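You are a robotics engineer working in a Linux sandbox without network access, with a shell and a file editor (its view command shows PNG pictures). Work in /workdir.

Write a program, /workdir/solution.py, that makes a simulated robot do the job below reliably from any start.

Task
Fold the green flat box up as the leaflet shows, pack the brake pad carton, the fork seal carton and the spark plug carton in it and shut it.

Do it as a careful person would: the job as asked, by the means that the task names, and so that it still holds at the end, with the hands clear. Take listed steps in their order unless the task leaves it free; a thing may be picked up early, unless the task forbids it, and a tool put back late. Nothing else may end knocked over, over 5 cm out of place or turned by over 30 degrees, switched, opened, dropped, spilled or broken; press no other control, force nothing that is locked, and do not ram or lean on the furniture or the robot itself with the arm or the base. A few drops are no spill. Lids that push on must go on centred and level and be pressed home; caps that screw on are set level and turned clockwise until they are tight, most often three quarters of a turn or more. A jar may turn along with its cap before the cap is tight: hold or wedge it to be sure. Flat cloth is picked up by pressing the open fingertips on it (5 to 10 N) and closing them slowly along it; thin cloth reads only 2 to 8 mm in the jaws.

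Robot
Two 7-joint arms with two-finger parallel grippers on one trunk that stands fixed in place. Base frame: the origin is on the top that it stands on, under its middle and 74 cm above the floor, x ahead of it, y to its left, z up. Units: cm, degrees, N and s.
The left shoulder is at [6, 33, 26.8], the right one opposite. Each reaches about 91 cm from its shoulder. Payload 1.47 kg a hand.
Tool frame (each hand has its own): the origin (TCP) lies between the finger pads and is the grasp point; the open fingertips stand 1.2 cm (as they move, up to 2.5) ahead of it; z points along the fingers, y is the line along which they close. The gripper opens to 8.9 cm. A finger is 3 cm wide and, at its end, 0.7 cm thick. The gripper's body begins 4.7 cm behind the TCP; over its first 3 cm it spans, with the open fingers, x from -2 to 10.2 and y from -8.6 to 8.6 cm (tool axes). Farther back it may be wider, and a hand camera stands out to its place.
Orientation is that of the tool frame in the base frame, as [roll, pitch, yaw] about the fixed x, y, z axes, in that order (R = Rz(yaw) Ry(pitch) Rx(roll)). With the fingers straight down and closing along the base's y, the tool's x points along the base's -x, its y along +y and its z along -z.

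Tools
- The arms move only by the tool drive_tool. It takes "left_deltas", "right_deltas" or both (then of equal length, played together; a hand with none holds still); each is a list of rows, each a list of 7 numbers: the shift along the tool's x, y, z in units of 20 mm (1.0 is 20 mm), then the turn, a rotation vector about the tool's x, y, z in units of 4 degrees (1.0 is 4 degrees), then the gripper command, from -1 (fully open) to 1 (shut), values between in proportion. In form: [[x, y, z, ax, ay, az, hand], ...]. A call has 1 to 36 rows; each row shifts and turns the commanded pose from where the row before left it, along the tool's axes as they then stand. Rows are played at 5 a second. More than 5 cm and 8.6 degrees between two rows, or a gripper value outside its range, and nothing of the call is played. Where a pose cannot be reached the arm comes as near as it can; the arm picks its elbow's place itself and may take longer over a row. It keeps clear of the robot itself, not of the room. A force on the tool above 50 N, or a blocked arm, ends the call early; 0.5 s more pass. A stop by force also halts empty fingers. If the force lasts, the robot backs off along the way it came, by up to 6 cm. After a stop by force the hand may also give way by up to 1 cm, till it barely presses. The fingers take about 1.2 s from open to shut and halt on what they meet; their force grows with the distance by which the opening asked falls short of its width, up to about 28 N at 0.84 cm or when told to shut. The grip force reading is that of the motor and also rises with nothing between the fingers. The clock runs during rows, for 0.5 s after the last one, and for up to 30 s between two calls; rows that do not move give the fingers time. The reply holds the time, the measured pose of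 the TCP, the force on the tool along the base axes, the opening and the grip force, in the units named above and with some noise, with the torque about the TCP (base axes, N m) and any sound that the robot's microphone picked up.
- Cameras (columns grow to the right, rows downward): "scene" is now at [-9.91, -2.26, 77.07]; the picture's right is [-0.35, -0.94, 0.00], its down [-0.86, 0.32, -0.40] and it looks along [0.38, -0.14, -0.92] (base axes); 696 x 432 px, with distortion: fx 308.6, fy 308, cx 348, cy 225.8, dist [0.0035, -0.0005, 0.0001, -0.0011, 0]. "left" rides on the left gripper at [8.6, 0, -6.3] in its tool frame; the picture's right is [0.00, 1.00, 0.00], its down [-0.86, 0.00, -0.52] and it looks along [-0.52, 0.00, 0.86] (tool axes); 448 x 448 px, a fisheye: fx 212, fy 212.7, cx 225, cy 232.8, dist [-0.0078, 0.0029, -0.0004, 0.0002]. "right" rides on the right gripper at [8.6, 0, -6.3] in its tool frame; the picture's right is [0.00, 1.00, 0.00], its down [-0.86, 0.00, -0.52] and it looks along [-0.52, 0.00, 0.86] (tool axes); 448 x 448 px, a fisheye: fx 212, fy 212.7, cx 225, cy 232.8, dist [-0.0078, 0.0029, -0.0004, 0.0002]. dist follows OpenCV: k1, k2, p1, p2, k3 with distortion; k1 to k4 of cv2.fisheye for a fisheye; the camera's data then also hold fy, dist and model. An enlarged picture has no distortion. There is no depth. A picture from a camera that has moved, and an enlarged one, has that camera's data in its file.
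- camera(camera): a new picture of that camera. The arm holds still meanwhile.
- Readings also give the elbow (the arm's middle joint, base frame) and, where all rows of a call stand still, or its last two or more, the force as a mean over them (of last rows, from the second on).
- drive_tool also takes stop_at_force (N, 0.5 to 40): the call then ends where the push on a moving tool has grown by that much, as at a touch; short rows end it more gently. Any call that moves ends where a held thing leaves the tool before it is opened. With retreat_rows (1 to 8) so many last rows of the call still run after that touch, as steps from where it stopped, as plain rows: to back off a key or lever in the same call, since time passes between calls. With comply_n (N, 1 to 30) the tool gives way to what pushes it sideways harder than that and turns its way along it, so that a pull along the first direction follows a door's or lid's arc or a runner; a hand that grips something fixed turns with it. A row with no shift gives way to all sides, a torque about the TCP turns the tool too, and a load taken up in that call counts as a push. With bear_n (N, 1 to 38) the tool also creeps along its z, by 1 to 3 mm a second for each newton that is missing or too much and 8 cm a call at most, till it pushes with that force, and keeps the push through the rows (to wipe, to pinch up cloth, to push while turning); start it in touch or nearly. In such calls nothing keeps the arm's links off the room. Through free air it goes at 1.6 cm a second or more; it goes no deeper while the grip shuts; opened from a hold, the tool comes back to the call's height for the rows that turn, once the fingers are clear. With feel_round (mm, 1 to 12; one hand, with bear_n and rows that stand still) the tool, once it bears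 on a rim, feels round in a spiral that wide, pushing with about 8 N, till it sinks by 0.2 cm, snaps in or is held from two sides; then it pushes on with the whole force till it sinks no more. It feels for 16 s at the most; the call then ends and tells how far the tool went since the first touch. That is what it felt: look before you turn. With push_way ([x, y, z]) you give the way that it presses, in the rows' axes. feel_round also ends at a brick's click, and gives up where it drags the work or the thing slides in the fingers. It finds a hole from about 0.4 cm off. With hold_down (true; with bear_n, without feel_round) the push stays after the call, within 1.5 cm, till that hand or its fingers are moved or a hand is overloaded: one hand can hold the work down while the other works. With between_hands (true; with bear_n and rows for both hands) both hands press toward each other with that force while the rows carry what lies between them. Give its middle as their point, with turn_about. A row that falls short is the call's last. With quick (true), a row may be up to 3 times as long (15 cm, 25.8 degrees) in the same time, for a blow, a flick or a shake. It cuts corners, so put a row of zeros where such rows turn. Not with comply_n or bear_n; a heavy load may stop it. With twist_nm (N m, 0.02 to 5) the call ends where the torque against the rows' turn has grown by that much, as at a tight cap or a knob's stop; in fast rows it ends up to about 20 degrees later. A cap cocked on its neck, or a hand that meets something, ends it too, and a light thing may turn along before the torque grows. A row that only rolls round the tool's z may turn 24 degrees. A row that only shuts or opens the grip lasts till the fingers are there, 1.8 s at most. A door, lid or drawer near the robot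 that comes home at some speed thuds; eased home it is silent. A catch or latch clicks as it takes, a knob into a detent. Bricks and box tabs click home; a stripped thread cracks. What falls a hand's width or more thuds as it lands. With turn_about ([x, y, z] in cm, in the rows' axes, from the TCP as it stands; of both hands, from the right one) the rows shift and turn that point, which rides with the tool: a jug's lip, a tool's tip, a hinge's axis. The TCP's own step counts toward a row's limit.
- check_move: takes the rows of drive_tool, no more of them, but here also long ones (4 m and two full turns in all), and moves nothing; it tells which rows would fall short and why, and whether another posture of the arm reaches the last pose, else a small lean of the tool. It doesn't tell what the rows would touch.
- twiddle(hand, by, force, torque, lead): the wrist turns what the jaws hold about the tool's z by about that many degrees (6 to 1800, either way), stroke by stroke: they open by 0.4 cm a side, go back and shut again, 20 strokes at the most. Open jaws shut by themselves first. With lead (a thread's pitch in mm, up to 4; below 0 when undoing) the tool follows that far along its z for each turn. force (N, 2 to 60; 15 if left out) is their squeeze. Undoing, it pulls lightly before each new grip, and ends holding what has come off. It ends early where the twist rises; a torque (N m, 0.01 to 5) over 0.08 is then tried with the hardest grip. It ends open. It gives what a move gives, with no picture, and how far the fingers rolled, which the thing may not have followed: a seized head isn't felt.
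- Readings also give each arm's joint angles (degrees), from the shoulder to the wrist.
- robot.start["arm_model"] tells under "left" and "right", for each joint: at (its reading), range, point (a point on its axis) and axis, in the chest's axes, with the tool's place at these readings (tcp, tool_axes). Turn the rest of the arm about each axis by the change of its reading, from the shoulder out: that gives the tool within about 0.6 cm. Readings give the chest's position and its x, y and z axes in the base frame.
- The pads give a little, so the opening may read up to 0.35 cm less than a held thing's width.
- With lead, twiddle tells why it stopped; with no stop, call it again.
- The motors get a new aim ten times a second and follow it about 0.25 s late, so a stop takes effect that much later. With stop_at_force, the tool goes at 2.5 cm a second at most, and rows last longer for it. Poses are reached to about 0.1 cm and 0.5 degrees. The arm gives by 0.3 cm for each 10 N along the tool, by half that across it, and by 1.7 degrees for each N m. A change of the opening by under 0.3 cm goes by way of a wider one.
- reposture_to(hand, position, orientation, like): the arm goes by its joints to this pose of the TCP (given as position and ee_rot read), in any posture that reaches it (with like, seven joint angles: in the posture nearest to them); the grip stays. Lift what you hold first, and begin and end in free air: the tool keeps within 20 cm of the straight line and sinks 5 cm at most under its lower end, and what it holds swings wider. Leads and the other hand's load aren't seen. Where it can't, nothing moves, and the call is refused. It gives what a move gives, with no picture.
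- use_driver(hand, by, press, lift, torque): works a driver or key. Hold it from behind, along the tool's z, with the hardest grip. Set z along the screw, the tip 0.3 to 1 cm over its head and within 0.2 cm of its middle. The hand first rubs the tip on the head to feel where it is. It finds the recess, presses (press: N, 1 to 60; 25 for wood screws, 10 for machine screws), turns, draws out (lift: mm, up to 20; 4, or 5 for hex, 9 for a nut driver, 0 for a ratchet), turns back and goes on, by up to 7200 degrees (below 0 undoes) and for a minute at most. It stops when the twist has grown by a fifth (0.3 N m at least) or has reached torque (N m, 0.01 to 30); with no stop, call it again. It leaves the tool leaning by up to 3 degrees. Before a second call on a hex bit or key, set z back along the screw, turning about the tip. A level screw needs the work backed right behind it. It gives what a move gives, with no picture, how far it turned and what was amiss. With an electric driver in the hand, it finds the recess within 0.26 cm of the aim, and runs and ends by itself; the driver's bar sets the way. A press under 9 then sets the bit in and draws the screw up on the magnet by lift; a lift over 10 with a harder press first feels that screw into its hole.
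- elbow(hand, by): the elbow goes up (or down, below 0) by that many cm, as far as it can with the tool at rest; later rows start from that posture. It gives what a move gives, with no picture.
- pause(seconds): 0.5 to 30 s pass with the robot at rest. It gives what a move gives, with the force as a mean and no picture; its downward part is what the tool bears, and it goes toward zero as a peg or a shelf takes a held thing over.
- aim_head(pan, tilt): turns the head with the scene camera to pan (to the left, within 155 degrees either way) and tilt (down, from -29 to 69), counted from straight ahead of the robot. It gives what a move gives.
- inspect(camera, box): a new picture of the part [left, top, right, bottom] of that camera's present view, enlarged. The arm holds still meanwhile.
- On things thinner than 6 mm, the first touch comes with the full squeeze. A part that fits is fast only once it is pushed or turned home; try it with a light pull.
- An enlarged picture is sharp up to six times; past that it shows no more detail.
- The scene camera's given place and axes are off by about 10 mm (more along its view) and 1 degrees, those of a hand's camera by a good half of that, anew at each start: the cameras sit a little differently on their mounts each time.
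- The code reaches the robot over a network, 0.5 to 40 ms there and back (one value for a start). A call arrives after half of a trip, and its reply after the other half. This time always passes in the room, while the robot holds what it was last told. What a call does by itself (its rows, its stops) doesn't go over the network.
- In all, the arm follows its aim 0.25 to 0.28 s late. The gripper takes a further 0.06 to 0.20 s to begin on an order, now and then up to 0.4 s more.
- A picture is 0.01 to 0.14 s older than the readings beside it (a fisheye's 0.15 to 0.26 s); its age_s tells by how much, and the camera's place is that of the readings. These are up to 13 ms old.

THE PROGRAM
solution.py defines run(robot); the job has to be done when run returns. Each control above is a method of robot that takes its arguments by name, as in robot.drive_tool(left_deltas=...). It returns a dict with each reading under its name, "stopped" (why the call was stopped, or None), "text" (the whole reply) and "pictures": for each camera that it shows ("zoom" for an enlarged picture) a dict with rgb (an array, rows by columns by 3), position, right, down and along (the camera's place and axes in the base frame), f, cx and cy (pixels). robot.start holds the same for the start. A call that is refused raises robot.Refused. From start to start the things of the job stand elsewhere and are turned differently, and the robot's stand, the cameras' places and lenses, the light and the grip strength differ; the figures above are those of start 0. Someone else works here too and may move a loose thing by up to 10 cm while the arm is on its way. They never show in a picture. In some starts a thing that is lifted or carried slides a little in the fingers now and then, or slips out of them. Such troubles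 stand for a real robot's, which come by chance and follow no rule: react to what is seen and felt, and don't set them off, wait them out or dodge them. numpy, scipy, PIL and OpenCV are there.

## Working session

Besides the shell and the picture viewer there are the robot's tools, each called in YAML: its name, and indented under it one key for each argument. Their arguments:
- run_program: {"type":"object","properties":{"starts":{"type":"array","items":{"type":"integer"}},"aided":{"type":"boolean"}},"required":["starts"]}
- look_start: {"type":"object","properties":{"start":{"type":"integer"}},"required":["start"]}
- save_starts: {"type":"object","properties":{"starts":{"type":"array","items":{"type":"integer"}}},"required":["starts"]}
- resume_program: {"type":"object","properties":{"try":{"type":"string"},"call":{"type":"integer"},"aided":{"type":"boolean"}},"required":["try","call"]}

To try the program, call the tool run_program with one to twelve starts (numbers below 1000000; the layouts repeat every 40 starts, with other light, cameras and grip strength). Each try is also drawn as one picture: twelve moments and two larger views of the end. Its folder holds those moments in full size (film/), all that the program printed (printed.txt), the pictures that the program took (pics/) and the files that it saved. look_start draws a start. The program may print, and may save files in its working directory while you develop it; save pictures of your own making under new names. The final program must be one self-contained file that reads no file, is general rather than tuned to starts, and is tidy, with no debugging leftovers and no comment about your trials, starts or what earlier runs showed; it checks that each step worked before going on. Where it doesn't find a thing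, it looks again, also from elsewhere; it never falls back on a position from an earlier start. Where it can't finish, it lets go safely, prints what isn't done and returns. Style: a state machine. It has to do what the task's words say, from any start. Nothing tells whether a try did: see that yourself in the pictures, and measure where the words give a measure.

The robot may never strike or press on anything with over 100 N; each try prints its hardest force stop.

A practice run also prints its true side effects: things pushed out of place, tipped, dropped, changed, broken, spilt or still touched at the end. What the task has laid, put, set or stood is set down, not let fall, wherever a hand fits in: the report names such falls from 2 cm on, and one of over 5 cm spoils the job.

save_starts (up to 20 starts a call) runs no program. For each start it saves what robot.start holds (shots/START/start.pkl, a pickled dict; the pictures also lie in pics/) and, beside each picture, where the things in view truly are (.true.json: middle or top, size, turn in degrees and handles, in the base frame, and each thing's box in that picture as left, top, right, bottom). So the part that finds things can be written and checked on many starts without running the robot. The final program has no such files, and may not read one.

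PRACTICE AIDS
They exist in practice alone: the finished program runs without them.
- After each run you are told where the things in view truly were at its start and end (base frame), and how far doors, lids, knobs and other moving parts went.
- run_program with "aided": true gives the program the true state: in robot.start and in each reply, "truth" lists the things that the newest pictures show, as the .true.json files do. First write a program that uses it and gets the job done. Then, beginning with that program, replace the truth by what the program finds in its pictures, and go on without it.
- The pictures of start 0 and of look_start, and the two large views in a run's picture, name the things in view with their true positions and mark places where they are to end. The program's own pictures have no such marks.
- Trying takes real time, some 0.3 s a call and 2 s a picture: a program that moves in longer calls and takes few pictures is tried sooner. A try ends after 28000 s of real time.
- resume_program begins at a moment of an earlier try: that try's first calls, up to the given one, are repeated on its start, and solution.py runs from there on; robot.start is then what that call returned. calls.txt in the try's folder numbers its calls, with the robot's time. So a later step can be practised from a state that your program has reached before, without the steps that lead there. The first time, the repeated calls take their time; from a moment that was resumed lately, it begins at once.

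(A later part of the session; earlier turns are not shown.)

run_program:
  starts: [69,70,74,75,77,78,79,50,72,66]
  aided: true

```text
start 69: the program ran to its end; ended at 1149 s after 781 calls; force stops 0; side effects: none; picture: runs/074_start69/film.png
truly, at the start (base frame, cm): green flat box middle [50.4, -57.2, 0.2], turned -50.0 degrees; brake pad carton middle [41.1, -32.9, 1.1], turned -44.0 degrees; green flat box inside top [50.5, -57.1, 0.3], turned -50.0 degrees; fork seal carton middle [34.2, -43.1, 1.0], turned 9.0 degrees; spark plug carton middle [52.3, -22.5, 1.2], turned -97.0 degrees; green flat box left side middle [42.6, -48.0, 0.2], turned to 0.0 degrees (shut 90.0, open 0.0); green flat box left front ear middle [34.4, -55.0, 0.2], turned to -0.0 degrees (shut 90.0, open 0.0); green flat box left back ear middle [50.6, -41.2, 0.2], turned to 0.0 degrees (shut 90.0, open 0.0); green flat box front wall middle [42.3, -64.1, 0.2], turned to -0.0 degrees (shut 90.0, open 0.0); green flat box back wall middle [58.4, -50.4, 0.2], turned to -0.0 degrees (shut 90.0, open 0.0); green flat box wall top middle [40.2, -65.8, 0.2], turned to -0.0 degrees (shut 90.0, open 0.0); green flat box inner wall middle [38.2, -67.6, 0.2], turned to 0.0 degrees (shut 90.0, open 0.0); green flat box left lid wing middle [59.2, -35.3, 0.2], turned to 0.0 degrees (shut 90.0, open 0.0); green flat box right side middle [58.2, -66.4, 0.2], turned to 0.0 degrees (shut 90.0, open 0.0); green flat box lid middle [66.1, -43.9, 0.2], turned to 0.0 degrees (shut 90.0, open 0.0); green flat box right front ear middle [50.0, -73.4, 0.2], turned to -0.0 degrees (shut 90.0, open 0.0)
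truly, at the end (base frame, cm): green flat box inside top [35.4, -27.4, 0.3], turned 0.0 degrees; green flat box wall top middle [35.4, -35.5, 5.0], turned to 90.6 degrees (shut 90.0, open 0.0); green flat box front wall middle [35.4, -35.8, 2.6], turned to 89.4 degrees (shut 90.0, open 0.0); green flat box inner wall middle [35.4, -35.1, 2.6], turned to 88.6 degrees (shut 90.0, open 0.0); green flat box left side middle [25.7, -27.6, 2.6], turned to 89.6 degrees (shut 90.0, open 0.0); green flat box left lid wing middle [26.3, -27.2, 2.8], turned to 94.6 degrees (shut 90.0, open 0.0); green flat box lid middle [35.4, -26.9, 4.6], turned to 94.9 degrees (shut 90.0, open 0.0); green flat box right side middle [45.0, -27.6, 2.6], turned to 89.7 degrees (shut 90.0, open 0.0); green flat box back wall middle [35.4, -19.3, 2.6], turned to 87.5 degrees (shut 90.0, open 0.0)
truly, parts that move: green flat box left side turns from 90 (shut) to 0 (open) degrees: 0 at the start, 0 to 146.5 on the way, 89.6 at the end; green flat box left front ear turns from 90 (shut) to 0 (open) degrees: -0 at the start, -27.9 to 146.9 on the way, 89.6 at the end; green flat box left back ear turns from 90 (shut) to 0 (open) degrees: 0 at the start, -27.9 to 158.4 on the way, 89.4 at the end; green flat box front wall turns from 90 (shut) to 0 (open) degrees: -0 at the start, -0 to 91.3 on the way, 89.4 at the end; green flat box back wall turns from 90 (shut) to 0 (open) degrees: -0 at the start, -0.1 to 90.6 on the way, 87.5 at the end; green flat box wall top turns from 90 (shut) to 0 (open) degrees: -0 at the start, -0 to 98.4 on the way, 90.6 at the end; green flat box inner wall turns from 90 (shut) to 0 (open) degrees: 0 at the start, -0.9 to 110.6 on the way, 88.6 at the end; green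 flat box left lid wing turns from 90 (shut) to 0 (open) degrees: 0 at the start, 0 to 160.9 on the way, 94.6 at the end

start 70: the program ran to its end; ended at 1132 s after 745 calls; force stops 1, the hardest at 50 N; side effects: none; picture: runs/074_start70/film.png
truly, at the start (base frame, cm): green flat box middle [44.6, -52.4, 0.2], turned -60.0 degrees; brake pad carton middle [33.1, -27.4, 1.1], turned 167.0 degrees; green flat box inside top [44.8, -52.3, 0.3], turned -60.0 degrees; fork seal carton middle [49.5, -17.3, 1.0], turned 124.0 degrees; spark plug carton middle [48.2, -29.0, 1.2], turned -158.0 degrees; green flat box left front ear middle [29.3, -47.2, 0.2], turned to -0.0 degrees (shut 90.0, open 0.0); green flat box front wall middle [35.4, -57.6, 0.2], turned to -0.0 degrees (shut 90.0, open 0.0); green flat box left side middle [38.7, -41.9, 0.2], turned to 0.0 degrees (shut 90.0, open 0.0); green flat box wall top middle [33.1, -59.0, 0.2], turned to -0.0 degrees (shut 90.0, open 0.0); green flat box inner wall middle [30.7, -60.3, 0.2], turned to 0.0 degrees (shut 90.0, open 0.0); green flat box left back ear middle [47.8, -36.8, 0.2], turned to 0.0 degrees (shut 90.0, open 0.0); green flat box back wall middle [53.8, -47.2, 0.2], turned to -0.0 degrees (shut 90.0, open 0.0); green flat box right front ear middle [41.2, -68.2, 0.2], turned to -0.0 degrees (shut 90.0, open 0.0); green flat box right side middle [50.6, -62.9, 0.2], turned to 0.0 degrees (shut 90.0, open 0.0); box leaflet middle [76.5, -18.2, 13.3], turned -46.0 degrees; green flat box right back ear middle [59.7, -57.7, 0.2], turned to 0.0 degrees (shut 90.0, open 0.0)
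truly, at the end (base frame, cm): green flat box middle [34.9, -22.3, 0.2], turned -121.0 degrees; green flat box inside top [35.1, -22.4, 0.3], turned -121.0 degrees; green flat box lid middle [35.5, -22.7, 4.7], turned to 94.5 degrees (shut 90.0, open 0.0); green flat box right side middle [29.9, -30.6, 2.6], turned to 89.7 degrees (shut 90.0, open 0.0); green flat box back wall middle [42.0, -26.6, 2.6], turned to 87.7 degrees (shut 90.0, open 0.0); green flat box wall top middle [28.2, -18.3, 5.0], turned to 87.7 degrees (shut 90.0, open 0.0); green flat box inner wall middle [28.5, -18.5, 2.6], turned to 91.5 degrees (shut 90.0, open 0.0); green flat box front wall middle [27.9, -18.1, 2.6], turned to 89.4 degrees (shut 90.0, open 0.0); green flat box left side middle [39.9, -14.1, 2.6], turned to 89.7 degrees (shut 90.0, open 0.0)
truly, parts that move: green flat box left front ear turns from 90 (shut) to 0 (open) degrees: -0 at the start, -25.5 to 141.5 on the way, 89.6 at the end; green flat box front wall turns from 90 (shut) to 0 (open) degrees: -0 at the start, -0 to 90.8 on the way, 89.4 at the end; green flat box left side turns from 90 (shut) to 0 (open) degrees: 0 at the start, 0 to 145.3 on the way, 89.7 at the end; green flat box wall top turns from 90 (shut) to 0 (open) degrees: -0 at the start, -0 to 91 on the way, 87.7 at the end; green flat box inner wall turns from 90 (shut) to 0 (open) degrees: 0 at the start, -1 to 108.3 on the way, 91.5 at the end; green flat box left back ear turns from 90 (shut) to 0 (open) degrees: 0 at the start, -25.4 to 164.6 on the way, 91.1 at the end; green flat box back wall turns from 90 (shut) to 0 (open) degrees: -0 at the start, -0.1 to 90.7 on the way, 87.7 at the end; green flat box right front ear turns from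 90 (shut) to 0 (open) degrees: -0 at the start, -26.7 to 140 on the way, 89.6 at the end

start 74: the program ran to its end; ended at 1119 s after 763 calls; force stops 0; side effects: none; picture: runs/074_start74/film.png
truly, at the start (base frame, cm): green flat box middle [49.9, -58.8, 0.2], turned -51.0 degrees; brake pad carton middle [51.5, -32.6, 1.1], turned 138.0 degrees; green flat box inside top [50.0, -58.7, 0.3], turned -51.0 degrees; fork seal carton middle [40.8, -27.3, 1.0], turned 22.0 degrees; spark plug carton middle [31.8, -48.9, 1.2], turned 21.0 degrees; green flat box left side middle [42.3, -49.4, 0.2], turned to 0.0 degrees (shut 90.0, open 0.0); green flat box left back ear middle [50.5, -42.8, 0.2], turned to 0.0 degrees (shut 90.0, open 0.0); green flat box left front ear middle [34.0, -56.2, 0.2], turned to -0.0 degrees (shut 90.0, open 0.0); green flat box back wall middle [58.1, -52.2, 0.2], turned to -0.0 degrees (shut 90.0, open 0.0); green flat box left lid wing middle [59.2, -37.1, 0.2], turned to 0.0 degrees (shut 90.0, open 0.0); box leaflet middle [79.4, -21.7, 13.3], turned -43.0 degrees; green flat box front wall middle [41.7, -65.5, 0.2], turned to -0.0 degrees (shut 90.0, open 0.0); green flat box wall top middle [39.6, -67.2, 0.2], turned to -0.0 degrees (shut 90.0, open 0.0); green flat box inner wall middle [37.5, -68.9, 0.2], turned to 0.0 degrees (shut 90.0, open 0.0); green flat box lid middle [65.9, -45.8, 0.2], turned to 0.0 degrees (shut 90.0, open 0.0); green flat box right side middle [57.5, -68.2, 0.2], turned to 0.0 degrees (shut 90.0, open 0.0)
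truly, at the end (base frame, cm): green flat box inside top [35.2, -26.4, 0.3], turned -1.0 degrees; green flat box wall top middle [35.0, -34.5, 5.0], turned to 88.1 degrees (shut 90.0, open 0.0); green flat box front wall middle [35.0, -34.8, 2.6], turned to 89.4 degrees (shut 90.0, open 0.0); green flat box inner wall middle [35.0, -34.1, 2.6], turned to 91.0 degrees (shut 90.0, open 0.0); green flat box left side middle [25.5, -26.4, 2.6], turned to 89.5 degrees (shut 90.0, open 0.0); green flat box left lid wing middle [26.2, -26.0, 2.8], turned to 95.7 degrees (shut 90.0, open 0.0); green flat box lid middle [35.2, -26.0, 4.6], turned to 93.9 degrees (shut 90.0, open 0.0); green flat box right side middle [44.8, -26.8, 2.6], turned to 89.6 degrees (shut 90.0, open 0.0); green flat box back wall middle [35.3, -18.4, 2.6], turned to 88.6 degrees (shut 90.0, open 0.0)
truly, parts that move: green flat box left side turns from 90 (shut) to 0 (open) degrees: 0 at the start, 0 to 146.7 on the way, 89.5 at the end; green flat box left back ear turns from 90 (shut) to 0 (open) degrees: 0 at the start, -27.9 to 166.7 on the way, 89.5 at the end; green flat box left front ear turns from 90 (shut) to 0 (open) degrees: -0 at the start, -27.9 to 145.5 on the way, 89.6 at the end; green flat box back wall turns from 90 (shut) to 0 (open) degrees: -0 at the start, -0.1 to 90.6 on the way, 88.6 at the end; green flat box left lid wing turns from 90 (shut) to 0 (open) degrees: 0 at the start, 0 to 162.7 on the way, 95.7 at the end; green flat box front wall turns from 90 (shut) to 0 (open) degrees: -0 at the start, -0 to 90.7 on the way, 89.4 at the end; green flat box wall top turns from 90 (shut) to 0 (open) degrees: -0 at the start, -0 to 97.7 on the way, 88.1 at the end; green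 flat box inner wall turns from 90 (shut) to 0 (open) degrees: 0 at the start, -0.9 to 110.2 on the way, 91 at the end

start 75: the program ran to its end; ended at 1613 s after 1117 calls; force stops 4, the hardest at 50 N; side effects: none; picture: runs/074_start75/film.png
truly, at the start (base frame, cm): green flat box middle [51.4, -56.4, 0.2], turned -53.0 degrees; brake pad carton middle [34.3, -27.5, 1.1], turned 150.0 degrees; green flat box inside top [51.5, -56.3, 0.3], turned -53.0 degrees; fork seal carton middle [44.4, -23.9, 1.0], turned -104.0 degrees; spark plug carton middle [30.5, -36.7, 1.2], turned 147.0 degrees; green flat box left front ear middle [35.5, -53.2, 0.2], turned to -0.0 degrees (shut 90.0, open 0.0); green flat box left side middle [44.1, -46.7, 0.2], turned to 0.0 degrees (shut 90.0, open 0.0); green flat box front wall middle [42.9, -62.7, 0.2], turned to -0.0 degrees (shut 90.0, open 0.0); green flat box wall top middle [40.7, -64.4, 0.2], turned to -0.0 degrees (shut 90.0, open 0.0); green flat box inner wall middle [38.6, -66.0, 0.2], turned to 0.0 degrees (shut 90.0, open 0.0); green flat box left back ear middle [52.5, -40.4, 0.2], turned to 0.0 degrees (shut 90.0, open 0.0); green flat box back wall middle [59.8, -50.0, 0.2], turned to -0.0 degrees (shut 90.0, open 0.0); green flat box right front ear middle [50.1, -72.5, 0.2], turned to -0.0 degrees (shut 90.0, open 0.0); green flat box right side middle [58.6, -66.0, 0.2], turned to 0.0 degrees (shut 90.0, open 0.0); green flat box left lid wing middle [61.4, -34.9, 0.2], turned to 0.0 degrees (shut 90.0, open 0.0)
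truly, at the end (base frame, cm): green flat box inside top [32.9, -22.9, 0.3], turned -122.0 degrees; green flat box right side middle [27.7, -31.0, 2.6], turned to 89.7 degrees (shut 90.0, open 0.0); green flat box lid middle [33.4, -23.2, 4.6], turned to 94.9 degrees (shut 90.0, open 0.0); green flat box back wall middle [39.8, -27.2, 2.6], turned to 87.5 degrees (shut 90.0, open 0.0); green flat box wall top middle [26.1, -18.7, 4.9], turned to 92.7 degrees (shut 90.0, open 0.0); green flat box front wall middle [25.8, -18.5, 2.6], turned to 89.4 degrees (shut 90.0, open 0.0); green flat box inner wall middle [26.4, -18.9, 2.6], turned to 86.5 degrees (shut 90.0, open 0.0); green flat box lid flap middle [26.8, -19.1, 2.3], turned to 84.7 degrees (shut 90.0, open 0.0); green flat box left side middle [37.9, -14.6, 2.6], turned to 89.7 degrees (shut 90.0, open 0.0)
truly, parts that move: green flat box left front ear turns from 90 (shut) to 0 (open) degrees: -0 at the start, -47 to 149.5 on the way, 89.6 at the end; green flat box left side turns from 90 (shut) to 0 (open) degrees: 0 at the start, 0 to 151.4 on the way, 89.7 at the end; green flat box front wall turns from 90 (shut) to 0 (open) degrees: -0 at the start, -0 to 90.8 on the way, 89.4 at the end; green flat box wall top turns from 90 (shut) to 0 (open) degrees: -0 at the start, -0 to 97.9 on the way, 92.7 at the end; green flat box inner wall turns from 90 (shut) to 0 (open) degrees: 0 at the start, -0.9 to 109.1 on the way, 86.5 at the end; green flat box left back ear turns from 90 (shut) to 0 (open) degrees: 0 at the start, -47 to 157.7 on the way, 89.5 at the end; green flat box back wall turns from 90 (shut) to 0 (open) degrees: -0 at the start, -0.2 to 90.6 on the way, 87.5 at the end; green flat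 box right front ear turns from 90 (shut) to 0 (open) degrees: -0 at the start, -26.1 to 146.2 on the way, 89.6 at the end

start 77: the program ran to its end; ended at 1075 s after 732 calls; force stops 0; side effects: none; picture: runs/074_start77/film.png
truly, at the start (base frame, cm): green flat box middle [52.3, -63.8, 0.2], turned -35.0 degrees; brake pad carton middle [41.3, -44.0, 1.1], turned -170.0 degrees; green flat box inside top [52.4, -63.6, 0.3], turned -35.0 degrees; fork seal carton middle [50.5, -17.8, 1.0], turned -11.0 degrees; spark plug carton middle [43.3, -31.6, 1.2], turned 47.0 degrees; green flat box left side middle [42.4, -56.8, 0.2], turned to 0.0 degrees (shut 90.0, open 0.0); green flat box left back ear middle [48.5, -48.2, 0.2], turned to 0.0 degrees (shut 90.0, open 0.0); green flat box left front ear middle [36.2, -65.6, 0.2], turned to -0.0 degrees (shut 90.0, open 0.0); green flat box back wall middle [58.4, -55.1, 0.2], turned to -0.0 degrees (shut 90.0, open 0.0); green flat box left lid wing middle [55.3, -40.3, 0.2], turned to 0.0 degrees (shut 90.0, open 0.0); green flat box front wall middle [46.2, -72.4, 0.2], turned to -0.0 degrees (shut 90.0, open 0.0); green flat box wall top middle [44.6, -74.7, 0.2], turned to -0.0 degrees (shut 90.0, open 0.0); green flat box lid middle [64.2, -46.9, 0.2], turned to 0.0 degrees (shut 90.0, open 0.0); green flat box inner wall middle [43.0, -76.8, 0.2], turned to -0.0 degrees (shut 90.0, open 0.0); green flat box right side middle [62.1, -70.7, 0.2], turned to 0.0 degrees (shut 90.0, open 0.0); green flat box right back ear middle [68.2, -62.1, 0.2], turned to 0.0 degrees (shut 90.0, open 0.0)
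truly, at the end (base frame, cm): green flat box inside top [34.2, -27.7, 0.3], turned 4.0 degrees; green flat box wall top middle [34.8, -35.7, 5.0], turned to 90.3 degrees (shut 90.0, open 0.0); green flat box front wall middle [34.8, -36.0, 2.6], turned to 89.4 degrees (shut 90.0, open 0.0); green flat box inner wall middle [34.8, -35.3, 2.6], turned to 88.8 degrees (shut 90.0, open 0.0); green flat box lid middle [34.1, -27.1, 4.6], turned to 94.9 degrees (shut 90.0, open 0.0); green flat box left lid wing middle [25.1, -28.1, 2.8], turned to 94.9 degrees (shut 90.0, open 0.0); green flat box left side middle [24.6, -28.6, 2.6], turned to 89.7 degrees (shut 90.0, open 0.0); green flat box right lid wing middle [43.3, -26.7, 2.8], turned to 89.7 degrees (shut 90.0, open 0.0); green flat box right side middle [43.8, -27.1, 2.6], turned to 89.6 degrees (shut 90.0, open 0.0); green flat box back wall middle [33.5, -19.6, 2.6], turned to 87.5 degrees (shut 90.0, open 0.0)
truly, parts that move: green flat box left side turns from 90 (shut) to 0 (open) degrees: 0 at the start, 0 to 147.6 on the way, 89.7 at the end; green flat box left back ear turns from 90 (shut) to 0 (open) degrees: 0 at the start, -31.5 to 161.1 on the way, 89.5 at the end; green flat box left front ear turns from 90 (shut) to 0 (open) degrees: -0 at the start, -31.6 to 142.4 on the way, 89.6 at the end; green flat box back wall turns from 90 (shut) to 0 (open) degrees: -0 at the start, -0.3 to 90.6 on the way, 87.5 at the end; green flat box left lid wing turns from 90 (shut) to 0 (open) degrees: 0 at the start, 0 to 161.5 on the way, 94.9 at the end; green flat box front wall turns from 90 (shut) to 0 (open) degrees: -0 at the start, -0 to 90.6 on the way, 89.4 at the end; green flat box wall top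 turns from 90 (shut) to 0 (open) degrees: -0 at the start, -0 to 95.3 on the way, 90.3 at the end; green flat box lid turns from 90 (shut) to 0 (open) degrees: 0 at the start, -7.3 to 94.9 on the way, 94.9 at the end

start 78: the program ran to its end; ended at 1125 s after 733 calls; force stops 1, the hardest at 50 N; side effects: none; picture: runs/074_start78/film.png
truly, at the start (base frame, cm): green flat box middle [39.3, -53.9, 0.2], turned -52.0 degrees; brake pad carton middle [38.7, -26.8, 1.1], turned 33.0 degrees; green flat box inside top [39.4, -53.8, 0.3], turned -52.0 degrees; fork seal carton middle [53.9, -21.6, 1.0], turned 44.0 degrees; spark plug carton middle [25.8, -36.7, 1.2], turned 30.0 degrees; green flat box inner wall middle [26.6, -63.6, 0.2], turned to -0.0 degrees (shut 90.0, open 0.0); green flat box wall top middle [28.7, -62.0, 0.2], turned to -0.0 degrees (shut 90.0, open 0.0); green flat box front wall middle [30.9, -60.3, 0.2], turned to -0.0 degrees (shut 90.0, open 0.0); green flat box right front ear middle [38.1, -70.0, 0.2], turned to -0.0 degrees (shut 90.0, open 0.0); green flat box left front ear middle [23.4, -50.8, 0.2], turned to -0.0 degrees (shut 90.0, open 0.0); box leaflet middle [76.0, -16.9, 13.3], turned -45.0 degrees; green flat box left lid wing middle [49.2, -32.3, 0.2], turned to 0.0 degrees (shut 90.0, open 0.0); green flat box right side middle [46.6, -63.4, 0.2], turned to 0.0 degrees (shut 90.0, open 0.0); green flat box left side middle [31.9, -44.3, 0.2], turned to 0.0 degrees (shut 90.0, open 0.0); green flat box left back ear middle [40.3, -37.9, 0.2], turned to 0.0 degrees (shut 90.0, open 0.0); green flat box lid flap middle [63.3, -35.4, 0.2], turned to 0.0 degrees (shut 90.0, open 0.0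)
truly, at the end (base frame, cm): green flat box inside top [36.3, -26.9, 0.3], turned -3.0 degrees; green flat box wall top middle [35.9, -34.9, 5.0], turned to 83.9 degrees (shut 90.0, open 0.0); green flat box front wall middle [35.9, -35.3, 2.6], turned to 89.4 degrees (shut 90.0, open 0.0); green flat box inner wall middle [35.9, -34.6, 2.7], turned to 95.2 degrees (shut 90.0, open 0.0); green flat box left side middle [26.6, -26.7, 2.6], turned to 89.7 degrees (shut 90.0, open 0.0); green flat box lid middle [36.3, -26.4, 4.6], turned to 94.9 degrees (shut 90.0, open 0.0); green flat box right side middle [45.9, -27.5, 2.6], turned to 89.6 degrees (shut 90.0, open 0.0); green flat box back wall middle [36.6, -18.8, 2.6], turned to 87.5 degrees (shut 90.0, open 0.0)
truly, parts that move: green flat box inner wall turns from 90 (shut) to 0 (open) degrees: -0 at the start, -1.2 to 109.4 on the way, 95.2 at the end; green flat box wall top turns from 90 (shut) to 0 (open) degrees: -0 at the start, -0 to 94 on the way, 83.9 at the end; green flat box front wall turns from 90 (shut) to 0 (open) degrees: -0 at the start, -0.1 to 90 on the way, 89.4 at the end; green flat box right front ear turns from 90 (shut) to 0 (open) degrees: -0 at the start, -17.1 to 147.5 on the way, 89.6 at the end; green flat box left front ear turns from 90 (shut) to 0 (open) degrees: -0 at the start, -29.9 to 143.4 on the way, 89.6 at the end; green flat box left lid wing turns from 90 (shut) to 0 (open) degrees: 0 at the start, 0 to 159.8 on the way, 94.3 at the end; green flat box right side turns from 90 (shut) to 0 (open) degrees: 0 at the start, 0 to 142.3 on the way, 89.6 at the end; green flat box left side turns from 90 (shut) to 0 (open) degrees: 0 at the start, 0 to 147.2 on the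 way, 89.7 at the end

start 79: the program ran to its end; ended at 1061 s after 729 calls; force stops 0; side effects: none; picture: runs/074_start79/film.png
truly, at the start (base frame, cm): green flat box middle [46.7, -55.5, 0.2], turned -20.0 degrees; brake pad carton middle [36.7, -17.8, 1.1], turned -165.0 degrees; green flat box inside top [46.8, -55.3, 0.3], turned -20.0 degrees; fork seal carton middle [49.9, -13.0, 1.0], turned -120.0 degrees; spark plug carton middle [30.4, -36.3, 1.2], turned 97.0 degrees; green flat box left side middle [35.4, -51.4, 0.2], turned to 0.0 degrees (shut 90.0, open 0.0); green flat box left back ear middle [39.0, -41.5, 0.2], turned to 0.0 degrees (shut 90.0, open 0.0); green flat box left front ear middle [31.8, -61.5, 0.2], turned to -0.0 degrees (shut 90.0, open 0.0); green flat box back wall middle [50.3, -45.5, 0.2], turned to -0.0 degrees (shut 90.0, open 0.0); green flat box front wall middle [43.1, -65.4, 0.2], turned to -0.0 degrees (shut 90.0, open 0.0); green flat box wall top middle [42.2, -68.0, 0.2], turned to -0.0 degrees (shut 90.0, open 0.0); green flat box inner wall middle [41.3, -70.5, 0.2], turned to 0.0 degrees (shut 90.0, open 0.0); green flat box right side middle [58.1, -59.6, 0.2], turned to 0.0 degrees (shut 90.0, open 0.0); green flat box left lid wing middle [43.5, -32.0, 0.2], turned to 0.0 degrees (shut 90.0, open 0.0); green flat box lid middle [53.8, -36.1, 0.2], turned to 0.0 degrees (shut 90.0, open 0.0); green flat box right back ear middle [61.7, -49.7, 0.2], turned to 0.0 degrees (shut 90.0, open 0.0)
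truly, at the end (base frame, cm): green flat box inside top [34.5, -25.1, 0.3], turned 0.0 degrees; green flat box wall top middle [34.4, -33.2, 5.0], turned to 90.1 degrees (shut 90.0, open 0.0); green flat box front wall middle [34.4, -33.5, 2.6], turned to 89.4 degrees (shut 90.0, open 0.0); green flat box inner wall middle [34.5, -32.8, 2.6], turned to 89.0 degrees (shut 90.0, open 0.0); green flat box left side middle [24.8, -25.3, 2.6], turned to 89.6 degrees (shut 90.0, open 0.0); green flat box lid middle [34.5, -24.6, 4.6], turned to 94.9 degrees (shut 90.0, open 0.0); green flat box left lid wing middle [25.5, -24.8, 2.8], turned to 94.9 degrees (shut 90.0, open 0.0); green flat box right side middle [44.2, -25.4, 2.6], turned to 89.6 degrees (shut 90.0, open 0.0); green flat box back wall middle [34.5, -17.0, 2.6], turned to 87.6 degrees (shut 90.0, open 0.0)
truly, parts that move: green flat box left side turns from 90 (shut) to 0 (open) degrees: 0 at the start, 0 to 146.8 on the way, 89.6 at the end; green flat box left back ear turns from 90 (shut) to 0 (open) degrees: 0 at the start, -28 to 162.1 on the way, 89.4 at the end; green flat box left front ear turns from 90 (shut) to 0 (open) degrees: -0 at the start, -28 to 145 on the way, 89.6 at the end; green flat box back wall turns from 90 (shut) to 0 (open) degrees: -0 at the start, -0.5 to 90.6 on the way, 87.6 at the end; green flat box front wall turns from 90 (shut) to 0 (open) degrees: -0 at the start, -0 to 90.6 on the way, 89.4 at the end; green flat box wall top turns from 90 (shut) to 0 (open) degrees: -0 at the start, -0 to 92.3 on the way, 90.1 at the end; green flat box inner wall turns from 90 (shut) to 0 (open) degrees: 0 at the start, -0.8 to 108.6 on the way, 89 at the end; green flat box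 right side turns from 90 (shut) to 0 (open) degrees: 0 at the start, 0 to 143.9 on the way, 89.6 at the end

start 50: the program ran to its end; ended at 1564 s after 1043 calls; force stops 3, the hardest at 50 N; side effects: none; picture: runs/074_start50/film.png
truly, at the start (base frame, cm): green flat box middle [50.4, -55.3, 0.2], turned -46.0 degrees; brake pad carton middle [36.7, -26.9, 1.1], turned -63.0 degrees; green flat box inside top [50.6, -55.2, 0.3], turned -46.0 degrees; fork seal carton middle [28.6, -36.6, 1.0], turned -48.0 degrees; spark plug carton middle [43.0, -16.4, 1.2], turned 54.0 degrees; green flat box left front ear middle [34.3, -54.0, 0.2], turned to -0.0 degrees (shut 90.0, open 0.0); green flat box left side middle [42.1, -46.6, 0.2], turned to 0.0 degrees (shut 90.0, open 0.0); green flat box front wall middle [42.8, -62.6, 0.2], turned to -0.0 degrees (shut 90.0, open 0.0); green flat box wall top middle [40.8, -64.5, 0.2], turned to -0.0 degrees (shut 90.0, open 0.0); green flat box inner wall middle [38.9, -66.3, 0.2], turned to 0.0 degrees (shut 90.0, open 0.0); green flat box left back ear middle [49.7, -39.3, 0.2], turned to 0.0 degrees (shut 90.0, open 0.0); green flat box back wall middle [58.1, -48.0, 0.2], turned to -0.0 degrees (shut 90.0, open 0.0); box leaflet middle [77.2, -18.3, 13.3], turned -45.0 degrees; green flat box right front ear middle [51.0, -71.4, 0.2], turned to -0.0 degrees (shut 90.0, open 0.0); green flat box right side middle [58.8, -64.0, 0.2], turned to 0.0 degrees (shut 90.0, open 0.0); green flat box left lid wing middle [58.0, -32.8, 0.2], turned to 0.0 degrees (shut 90.0, open 0.0)
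truly, at the end (base frame, cm): green flat box middle [32.4, -22.0, 0.2], turned -126.0 degrees; green flat box inside top [32.5, -22.1, 0.3], turned -126.0 degrees; green flat box right side middle [26.7, -29.8, 2.6], turned to 89.7 degrees (shut 90.0, open 0.0); green flat box lid middle [32.9, -22.4, 4.6], turned to 94.9 degrees (shut 90.0, open 0.0); green flat box back wall middle [39.0, -26.9, 2.6], turned to 87.5 degrees (shut 90.0, open 0.0); green flat box wall top middle [26.0, -17.4, 5.0], turned to 90.4 degrees (shut 90.0, open 0.0); green flat box inner wall middle [26.3, -17.6, 2.6], turned to 88.7 degrees (shut 90.0, open 0.0); green flat box lid flap middle [26.7, -17.9, 2.3], turned to 84.7 degrees (shut 90.0, open 0.0); green flat box front wall middle [25.8, -17.2, 2.6], turned to 89.4 degrees (shut 90.0, open 0.0); green flat box left side middle [38.1, -14.2, 2.6], turned to 89.7 degrees (shut 90.0, open 0.0)
truly, parts that move: green flat box left front ear turns from 90 (shut) to 0 (open) degrees: -0 at the start, -26.6 to 147.8 on the way, 89.6 at the end; green flat box left side turns from 90 (shut) to 0 (open) degrees: 0 at the start, 0 to 145.7 on the way, 89.7 at the end; green flat box front wall turns from 90 (shut) to 0 (open) degrees: -0 at the start, -0 to 90.6 on the way, 89.4 at the end; green flat box wall top turns from 90 (shut) to 0 (open) degrees: -0 at the start, -0 to 96.4 on the way, 90.4 at the end; green flat box inner wall turns from 90 (shut) to 0 (open) degrees: 0 at the start, -0.9 to 108.8 on the way, 88.7 at the end; green flat box left back ear turns from 90 (shut) to 0 (open) degrees: 0 at the start, -26.5 to 160.4 on the way, 89.4 at the end; green flat box back wall turns from 90 (shut) to 0 (open) degrees: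 -0 at the start, -0.1 to 90.6 on the way, 87.5 at the end; green flat box right front ear turns from 90 (shut) to 0 (open) degrees: -0 at the start, -26.7 to 146 on the way, 89.6 at the end

start 72: the program ran to its end; ended at 1265 s after 881 calls; force stops 0; side effects: none; picture: runs/074_start72/film.png
truly, at the start (base frame, cm): green flat box middle [47.4, -57.6, 0.2], turned -47.0 degrees; brake pad carton middle [32.2, -32.0, 1.1], turned 95.0 degrees; green flat box inside top [47.5, -57.5, 0.3], turned -47.0 degrees; fork seal carton middle [51.5, -19.1, 1.0], turned -119.0 degrees; spark plug carton middle [41.0, -22.7, 1.2], turned 26.0 degrees; green flat box left side middle [39.1, -48.8, 0.2], turned to 0.0 degrees (shut 90.0, open 0.0); green flat box left front ear middle [31.3, -56.2, 0.2], turned to -0.0 degrees (shut 90.0, open 0.0); green flat box left back ear middle [46.7, -41.6, 0.2], turned to 0.0 degrees (shut 90.0, open 0.0); green flat box front wall middle [39.7, -64.9, 0.2], turned to -0.0 degrees (shut 90.0, open 0.0); green flat box left lid wing middle [55.0, -35.2, 0.2], turned to 0.0 degrees (shut 90.0, open 0.0); green flat box wall top middle [37.7, -66.7, 0.2], turned to -0.0 degrees (shut 90.0, open 0.0); green flat box back wall middle [55.0, -50.3, 0.2], turned to -0.0 degrees (shut 90.0, open 0.0); green flat box inner wall middle [35.7, -68.6, 0.2], turned to 0.0 degrees (shut 90.0, open 0.0); green flat box lid middle [62.4, -43.4, 0.2], turned to 0.0 degrees (shut 90.0, open 0.0); green flat box right side middle [55.6, -66.4, 0.2], turned to 0.0 degrees (shut 90.0, open 0.0); green flat box right front ear middle [47.8, -73.7, 0.2], turned to -0.0 degrees (shut 90.0, open 0.0)
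truly, at the end (base frame, cm): green flat box middle [40.8, -33.7, 0.2], turned -137.0 degrees; brake pad carton middle [26.9, 36.0, 1.1], turned 90.0 degrees; green flat box inside top [40.9, -33.8, 0.3], turned -137.0 degrees; fork seal carton middle [45.5, -31.9, 1.3], turned 39.0 degrees; spark plug carton middle [19.1, 25.9, 1.2], turned -137.0 degrees
truly, parts that move: green flat box left side turns from 90 (shut) to 0 (open) degrees: 0 at the start, 0 to 146.9 on the way, 90 at the end; green flat box left front ear turns from 90 (shut) to 0 (open) degrees: -0 at the start, -28.4 to 149.2 on the way, 89.6 at the end; green flat box left back ear turns from 90 (shut) to 0 (open) degrees: 0 at the start, -28.3 to 164.9 on the way, 88.3 at the end; green flat box front wall turns from 90 (shut) to 0 (open) degrees: -0 at the start, -0 to 90.7 on the way, 89.4 at the end; green flat box left lid wing turns from 90 (shut) to 0 (open) degrees: 0 at the start, 0 to 159.5 on the way, 94.3 at the end; green flat box wall top turns from 90 (shut) to 0 (open) degrees: -0 at the start, -0 to 96.5 on the way, 91.1 at the end; green flat box back wall turns from 90 (shut) to 0 (open) degrees: -0 at the start, -0.3 to 0.2 on the way, -0 at the end; green flat box inner wall turns from 90 (shut) to 0 (open) degrees: 0 at the start, -1.2 to 108.9 on the way, 88.1 at the end

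start 66: the program ran to its end; ended at 1510 s after 996 calls; force stops 2, the hardest at 50 N; side effects: none; picture: runs/074_start66/film.png
truly, at the start (base frame, cm): green flat box middle [52.4, -60.1, 0.2], turned -60.0 degrees; brake pad carton middle [39.6, -30.6, 1.1], turned 0.0 degrees; green flat box inside top [52.5, -60.0, 0.3], turned -60.0 degrees; fork seal carton middle [32.1, -40.9, 1.0], turned 96.0 degrees; spark plug carton middle [55.9, -21.4, 1.2], turned 27.0 degrees; green flat box left front ear middle [37.0, -55.1, 0.2], turned to -0.0 degrees (shut 90.0, open 0.0); green flat box left side middle [46.3, -49.7, 0.2], turned to 0.0 degrees (shut 90.0, open 0.0); green flat box wall top middle [40.9, -66.8, 0.2], turned to -0.0 degrees (shut 90.0, open 0.0); green flat box front wall middle [43.2, -65.4, 0.2], turned to -0.0 degrees (shut 90.0, open 0.0); green flat box inner wall middle [38.5, -68.2, 0.2], turned to 0.0 degrees (shut 90.0, open 0.0); green flat box left back ear middle [55.4, -44.4, 0.2], turned to 0.0 degrees (shut 90.0, open 0.0); green flat box right front ear middle [49.2, -75.9, 0.2], turned to -0.0 degrees (shut 90.0, open 0.0); green flat box back wall middle [61.5, -54.8, 0.2], turned to -0.0 degrees (shut 90.0, open 0.0); green flat box right side middle [58.4, -70.5, 0.2], turned to 0.0 degrees (shut 90.0, open 0.0); box leaflet middle [78.5, -20.7, 13.3], turned -44.0 degrees; green flat box left lid wing middle [64.9, -40.0, 0.2], turned to 0.0 degrees (shut 90.0, open 0.0)
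truly, at the end (base frame, cm): green flat box middle [35.1, -24.7, 0.2], turned 2.0 degrees; green flat box inside top [35.1, -24.6, 0.3], turned 2.0 degrees; green flat box wall top middle [35.3, -32.6, 5.0], turned to 89.2 degrees (shut 90.0, open 0.0); green flat box front wall middle [35.3, -32.9, 2.6], turned to 89.4 degrees (shut 90.0, open 0.0); green flat box inner wall middle [35.3, -32.2, 2.6], turned to 89.9 degrees (shut 90.0, open 0.0); green flat box left side middle [25.4, -25.0, 2.6], turned to 89.7 degrees (shut 90.0, open 0.0); green flat box lid middle [35.1, -24.0, 4.6], turned to 94.9 degrees (shut 90.0, open 0.0); green flat box right side middle [44.7, -24.4, 2.6], turned to 89.7 degrees (shut 90.0, open 0.0); green flat box back wall middle [34.8, -16.5, 2.6], turned to 87.6 degrees (shut 90.0, open 0.0)
truly, parts that move: green flat box left front ear turns from 90 (shut) to 0 (open) degrees: -0 at the start, -33.3 to 140.7 on the way, 89.6 at the end; green flat box left side turns from 90 (shut) to 0 (open) degrees: 0 at the start, 0 to 148 on the way, 89.7 at the end; green flat box wall top turns from 90 (shut) to 0 (open) degrees: -0 at the start, -0 to 97.3 on the way, 89.2 at the end; green flat box front wall turns from 90 (shut) to 0 (open) degrees: -0 at the start, -0.1 to 90.7 on the way, 89.4 at the end; green flat box inner wall turns from 90 (shut) to 0 (open) degrees: 0 at the start, -0.9 to 109.5 on the way, 89.9 at the end; green flat box left back ear turns from 90 (shut) to 0 (open) degrees: 0 at the start, -33.2 to 161 on the way, 90.4 at the end; green flat box right front ear turns from 90 (shut) to 0 (open) degrees: -0 at the start, -26.2 to 143.5 on the way, 89.6 at the end; green flat box back wall turns from 90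 (shut) to 0 (open) degrees: -0 at the start, -0.2 to 90.7 on the way, 87.6 at the end
```

```bash
cd /workdir; grep -HnE "^[a-z_]+: |LIMIT|limit" runs/074_*/log.txt | sed 's/runs.074_start//; s/.log.txt//' | cut -c1-130 | uniq -c -f1 | cut -c6-; grep -nE "==" runs/074_start72/log.txt | tail -8 | cut -c1-110; tail -12 runs/074_start72/log.txt | cut -c1-160
```

```text
 1 50:18:clear_way: the spark plug carton has slipped out
 1 50:25:clear_way: the left arm was stopped on its way: stopped (left hand): the held thing left the tool; the commanded pose is now
 1 50:34:clear_way: stopped in row 3 (left hand): the held thing left the tool; the commanded pose is now the measured one
 1 50:62: STOP in row 2 (right hand): passed its limit at 50 N 
 1 50:63:fold: stopped in row 2 (right hand): the force on the tool passed its limit at 50 N (the readings are from after the stop); 
 1 50:112: STOP in row 6 (left hand): passed its limit at 50 N 
 1 50:113:fold: stopped in row 6 (left hand): the force on the tool passed its limit at 50 N (the readings are from after the stop); 
 1 50:174: STOP in row 6 (left hand): passed its limit at 50 N 
 1 50:175:fold: stopped in row 6 (left hand): the force on the tool passed its limit at 50 N (the readings are from after the stop); 
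 1 66:35: STOP in row 3 (right hand): passed its limit at 50 N 
 1 66:36:fold: stopped in row 3 (right hand): the force on the tool passed its limit at 50 N (the readings are from after the stop); 
 1 66:64: STOP in row 2 (right hand): passed its limit at 50 N 
 1 66:65:fold: stopped in row 2 (right hand): the force on the tool passed its limit at 50 N (the readings are from after the stop); 
 2 66:293:pack: the spark plug carton is not where it was
 1 69:18:clear_way: the right arm was stopped on its way: stopped (right hand): the held thing left the tool; the commanded pose is n
 1 70:38: STOP in row 2 (right hand): passed its limit at 50 N 
 1 70:39:fold: stopped in row 2 (right hand): the force on the tool passed its limit at 50 N (the readings are from after the stop); 
15 72:196:pack: no arm can set the spark plug carton aside
 1 75:35: STOP in row 3 (right hand): passed its limit at 50 N 
 1 75:36:fold: stopped in row 3 (right hand): the force on the tool passed its limit at 50 N (the readings are from after the stop); 
 1 75:58: STOP in row 3 (right hand): passed its limit at 50 N 
 1 75:59:fold: stopped in row 3 (right hand): the force on the tool passed its limit at 50 N (the readings are from after the stop); 
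 1 75:98: STOP in row 2 (right hand): passed its limit at 50 N 
 1 75:99:fold: stopped in row 2 (right hand): the force on the tool passed its limit at 50 N (the readings are from after the stop); 
 1 75:113: STOP in row 8 (right hand): passed its limit at 50 N 
 1 75:114:fold: stopped in row 8 (right hand): the force on the tool passed its limit at 50 N (the readings are from after the stop);
 1 75:276:fold: the tabs of the front wall did not click
 1 78:227: STOP in row 1 (right hand): passed its limit at 50 N 
 1 78:228:fold: stopped in row 1 (right hand): the force on the tool passed its limit at 50 N (the readings are from after the stop);
254:t1157 r2235 #795 == slide cartons [ 41.2 -25.1 -187 ] [ 46.9 -31.1 -186.9]
257:t1175 r2258 #806 == pack cartons [ 47.2 -31.3 -186.9] 
262:t1187 r2278 #819 == pack cartons [ 47.2 -31.3 -186.9] 
267:t1202 r2298 #832 == slide cartons [ 47.2 -31.3 -186.9] [ 40.9 -37.1 -186.9]
272:t1219 r2321 #843 == pack cartons [ 40.9 -37.3 -187 ] 
277:t1231 r2339 #856 == pack cartons [ 40.9 -37.3 -187.1] 
282:t1245 r2358 #869 == slide cartons [ 40.9 -37.4 -187.1] [ 40.9 -34.1 -136.9]
285:t1263 r2379 #880 == pack cartons [ 40.8 -34 -136.7] 
t1231 r2339 #856 == pack cartons [ 40.9 -37.3 -187.1] 
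pack: no arm can set the spark plug carton aside
 fit#197 n6 q0.88 err[-0.1 -0.3] -0.1
 carton yellow r14 q0.86 [19.1 26 43 ] ('err', array([0 , 0.1]), 1.2, 0)
 carton red r14 q0.92 [26.9 36 90 ] ('err', array([-0., 0]), 1.1, 0)
t1245 r2358 #869 == slide cartons [ 40.9 -37.4 -187.1] [ 40.9 -34.1 -136.9]
 fit#198 n1 q0.88 err[-0.1 -0.2] 0.0
 fit#199 n1 q0.90 err[-0.2 -0.2] 0.3
t1263 r2379 #880 == pack cartons [ 40.8 -34 -136.7] 
pack: no arm can set the spark plug carton aside
not done: cartons
not done: lid
```

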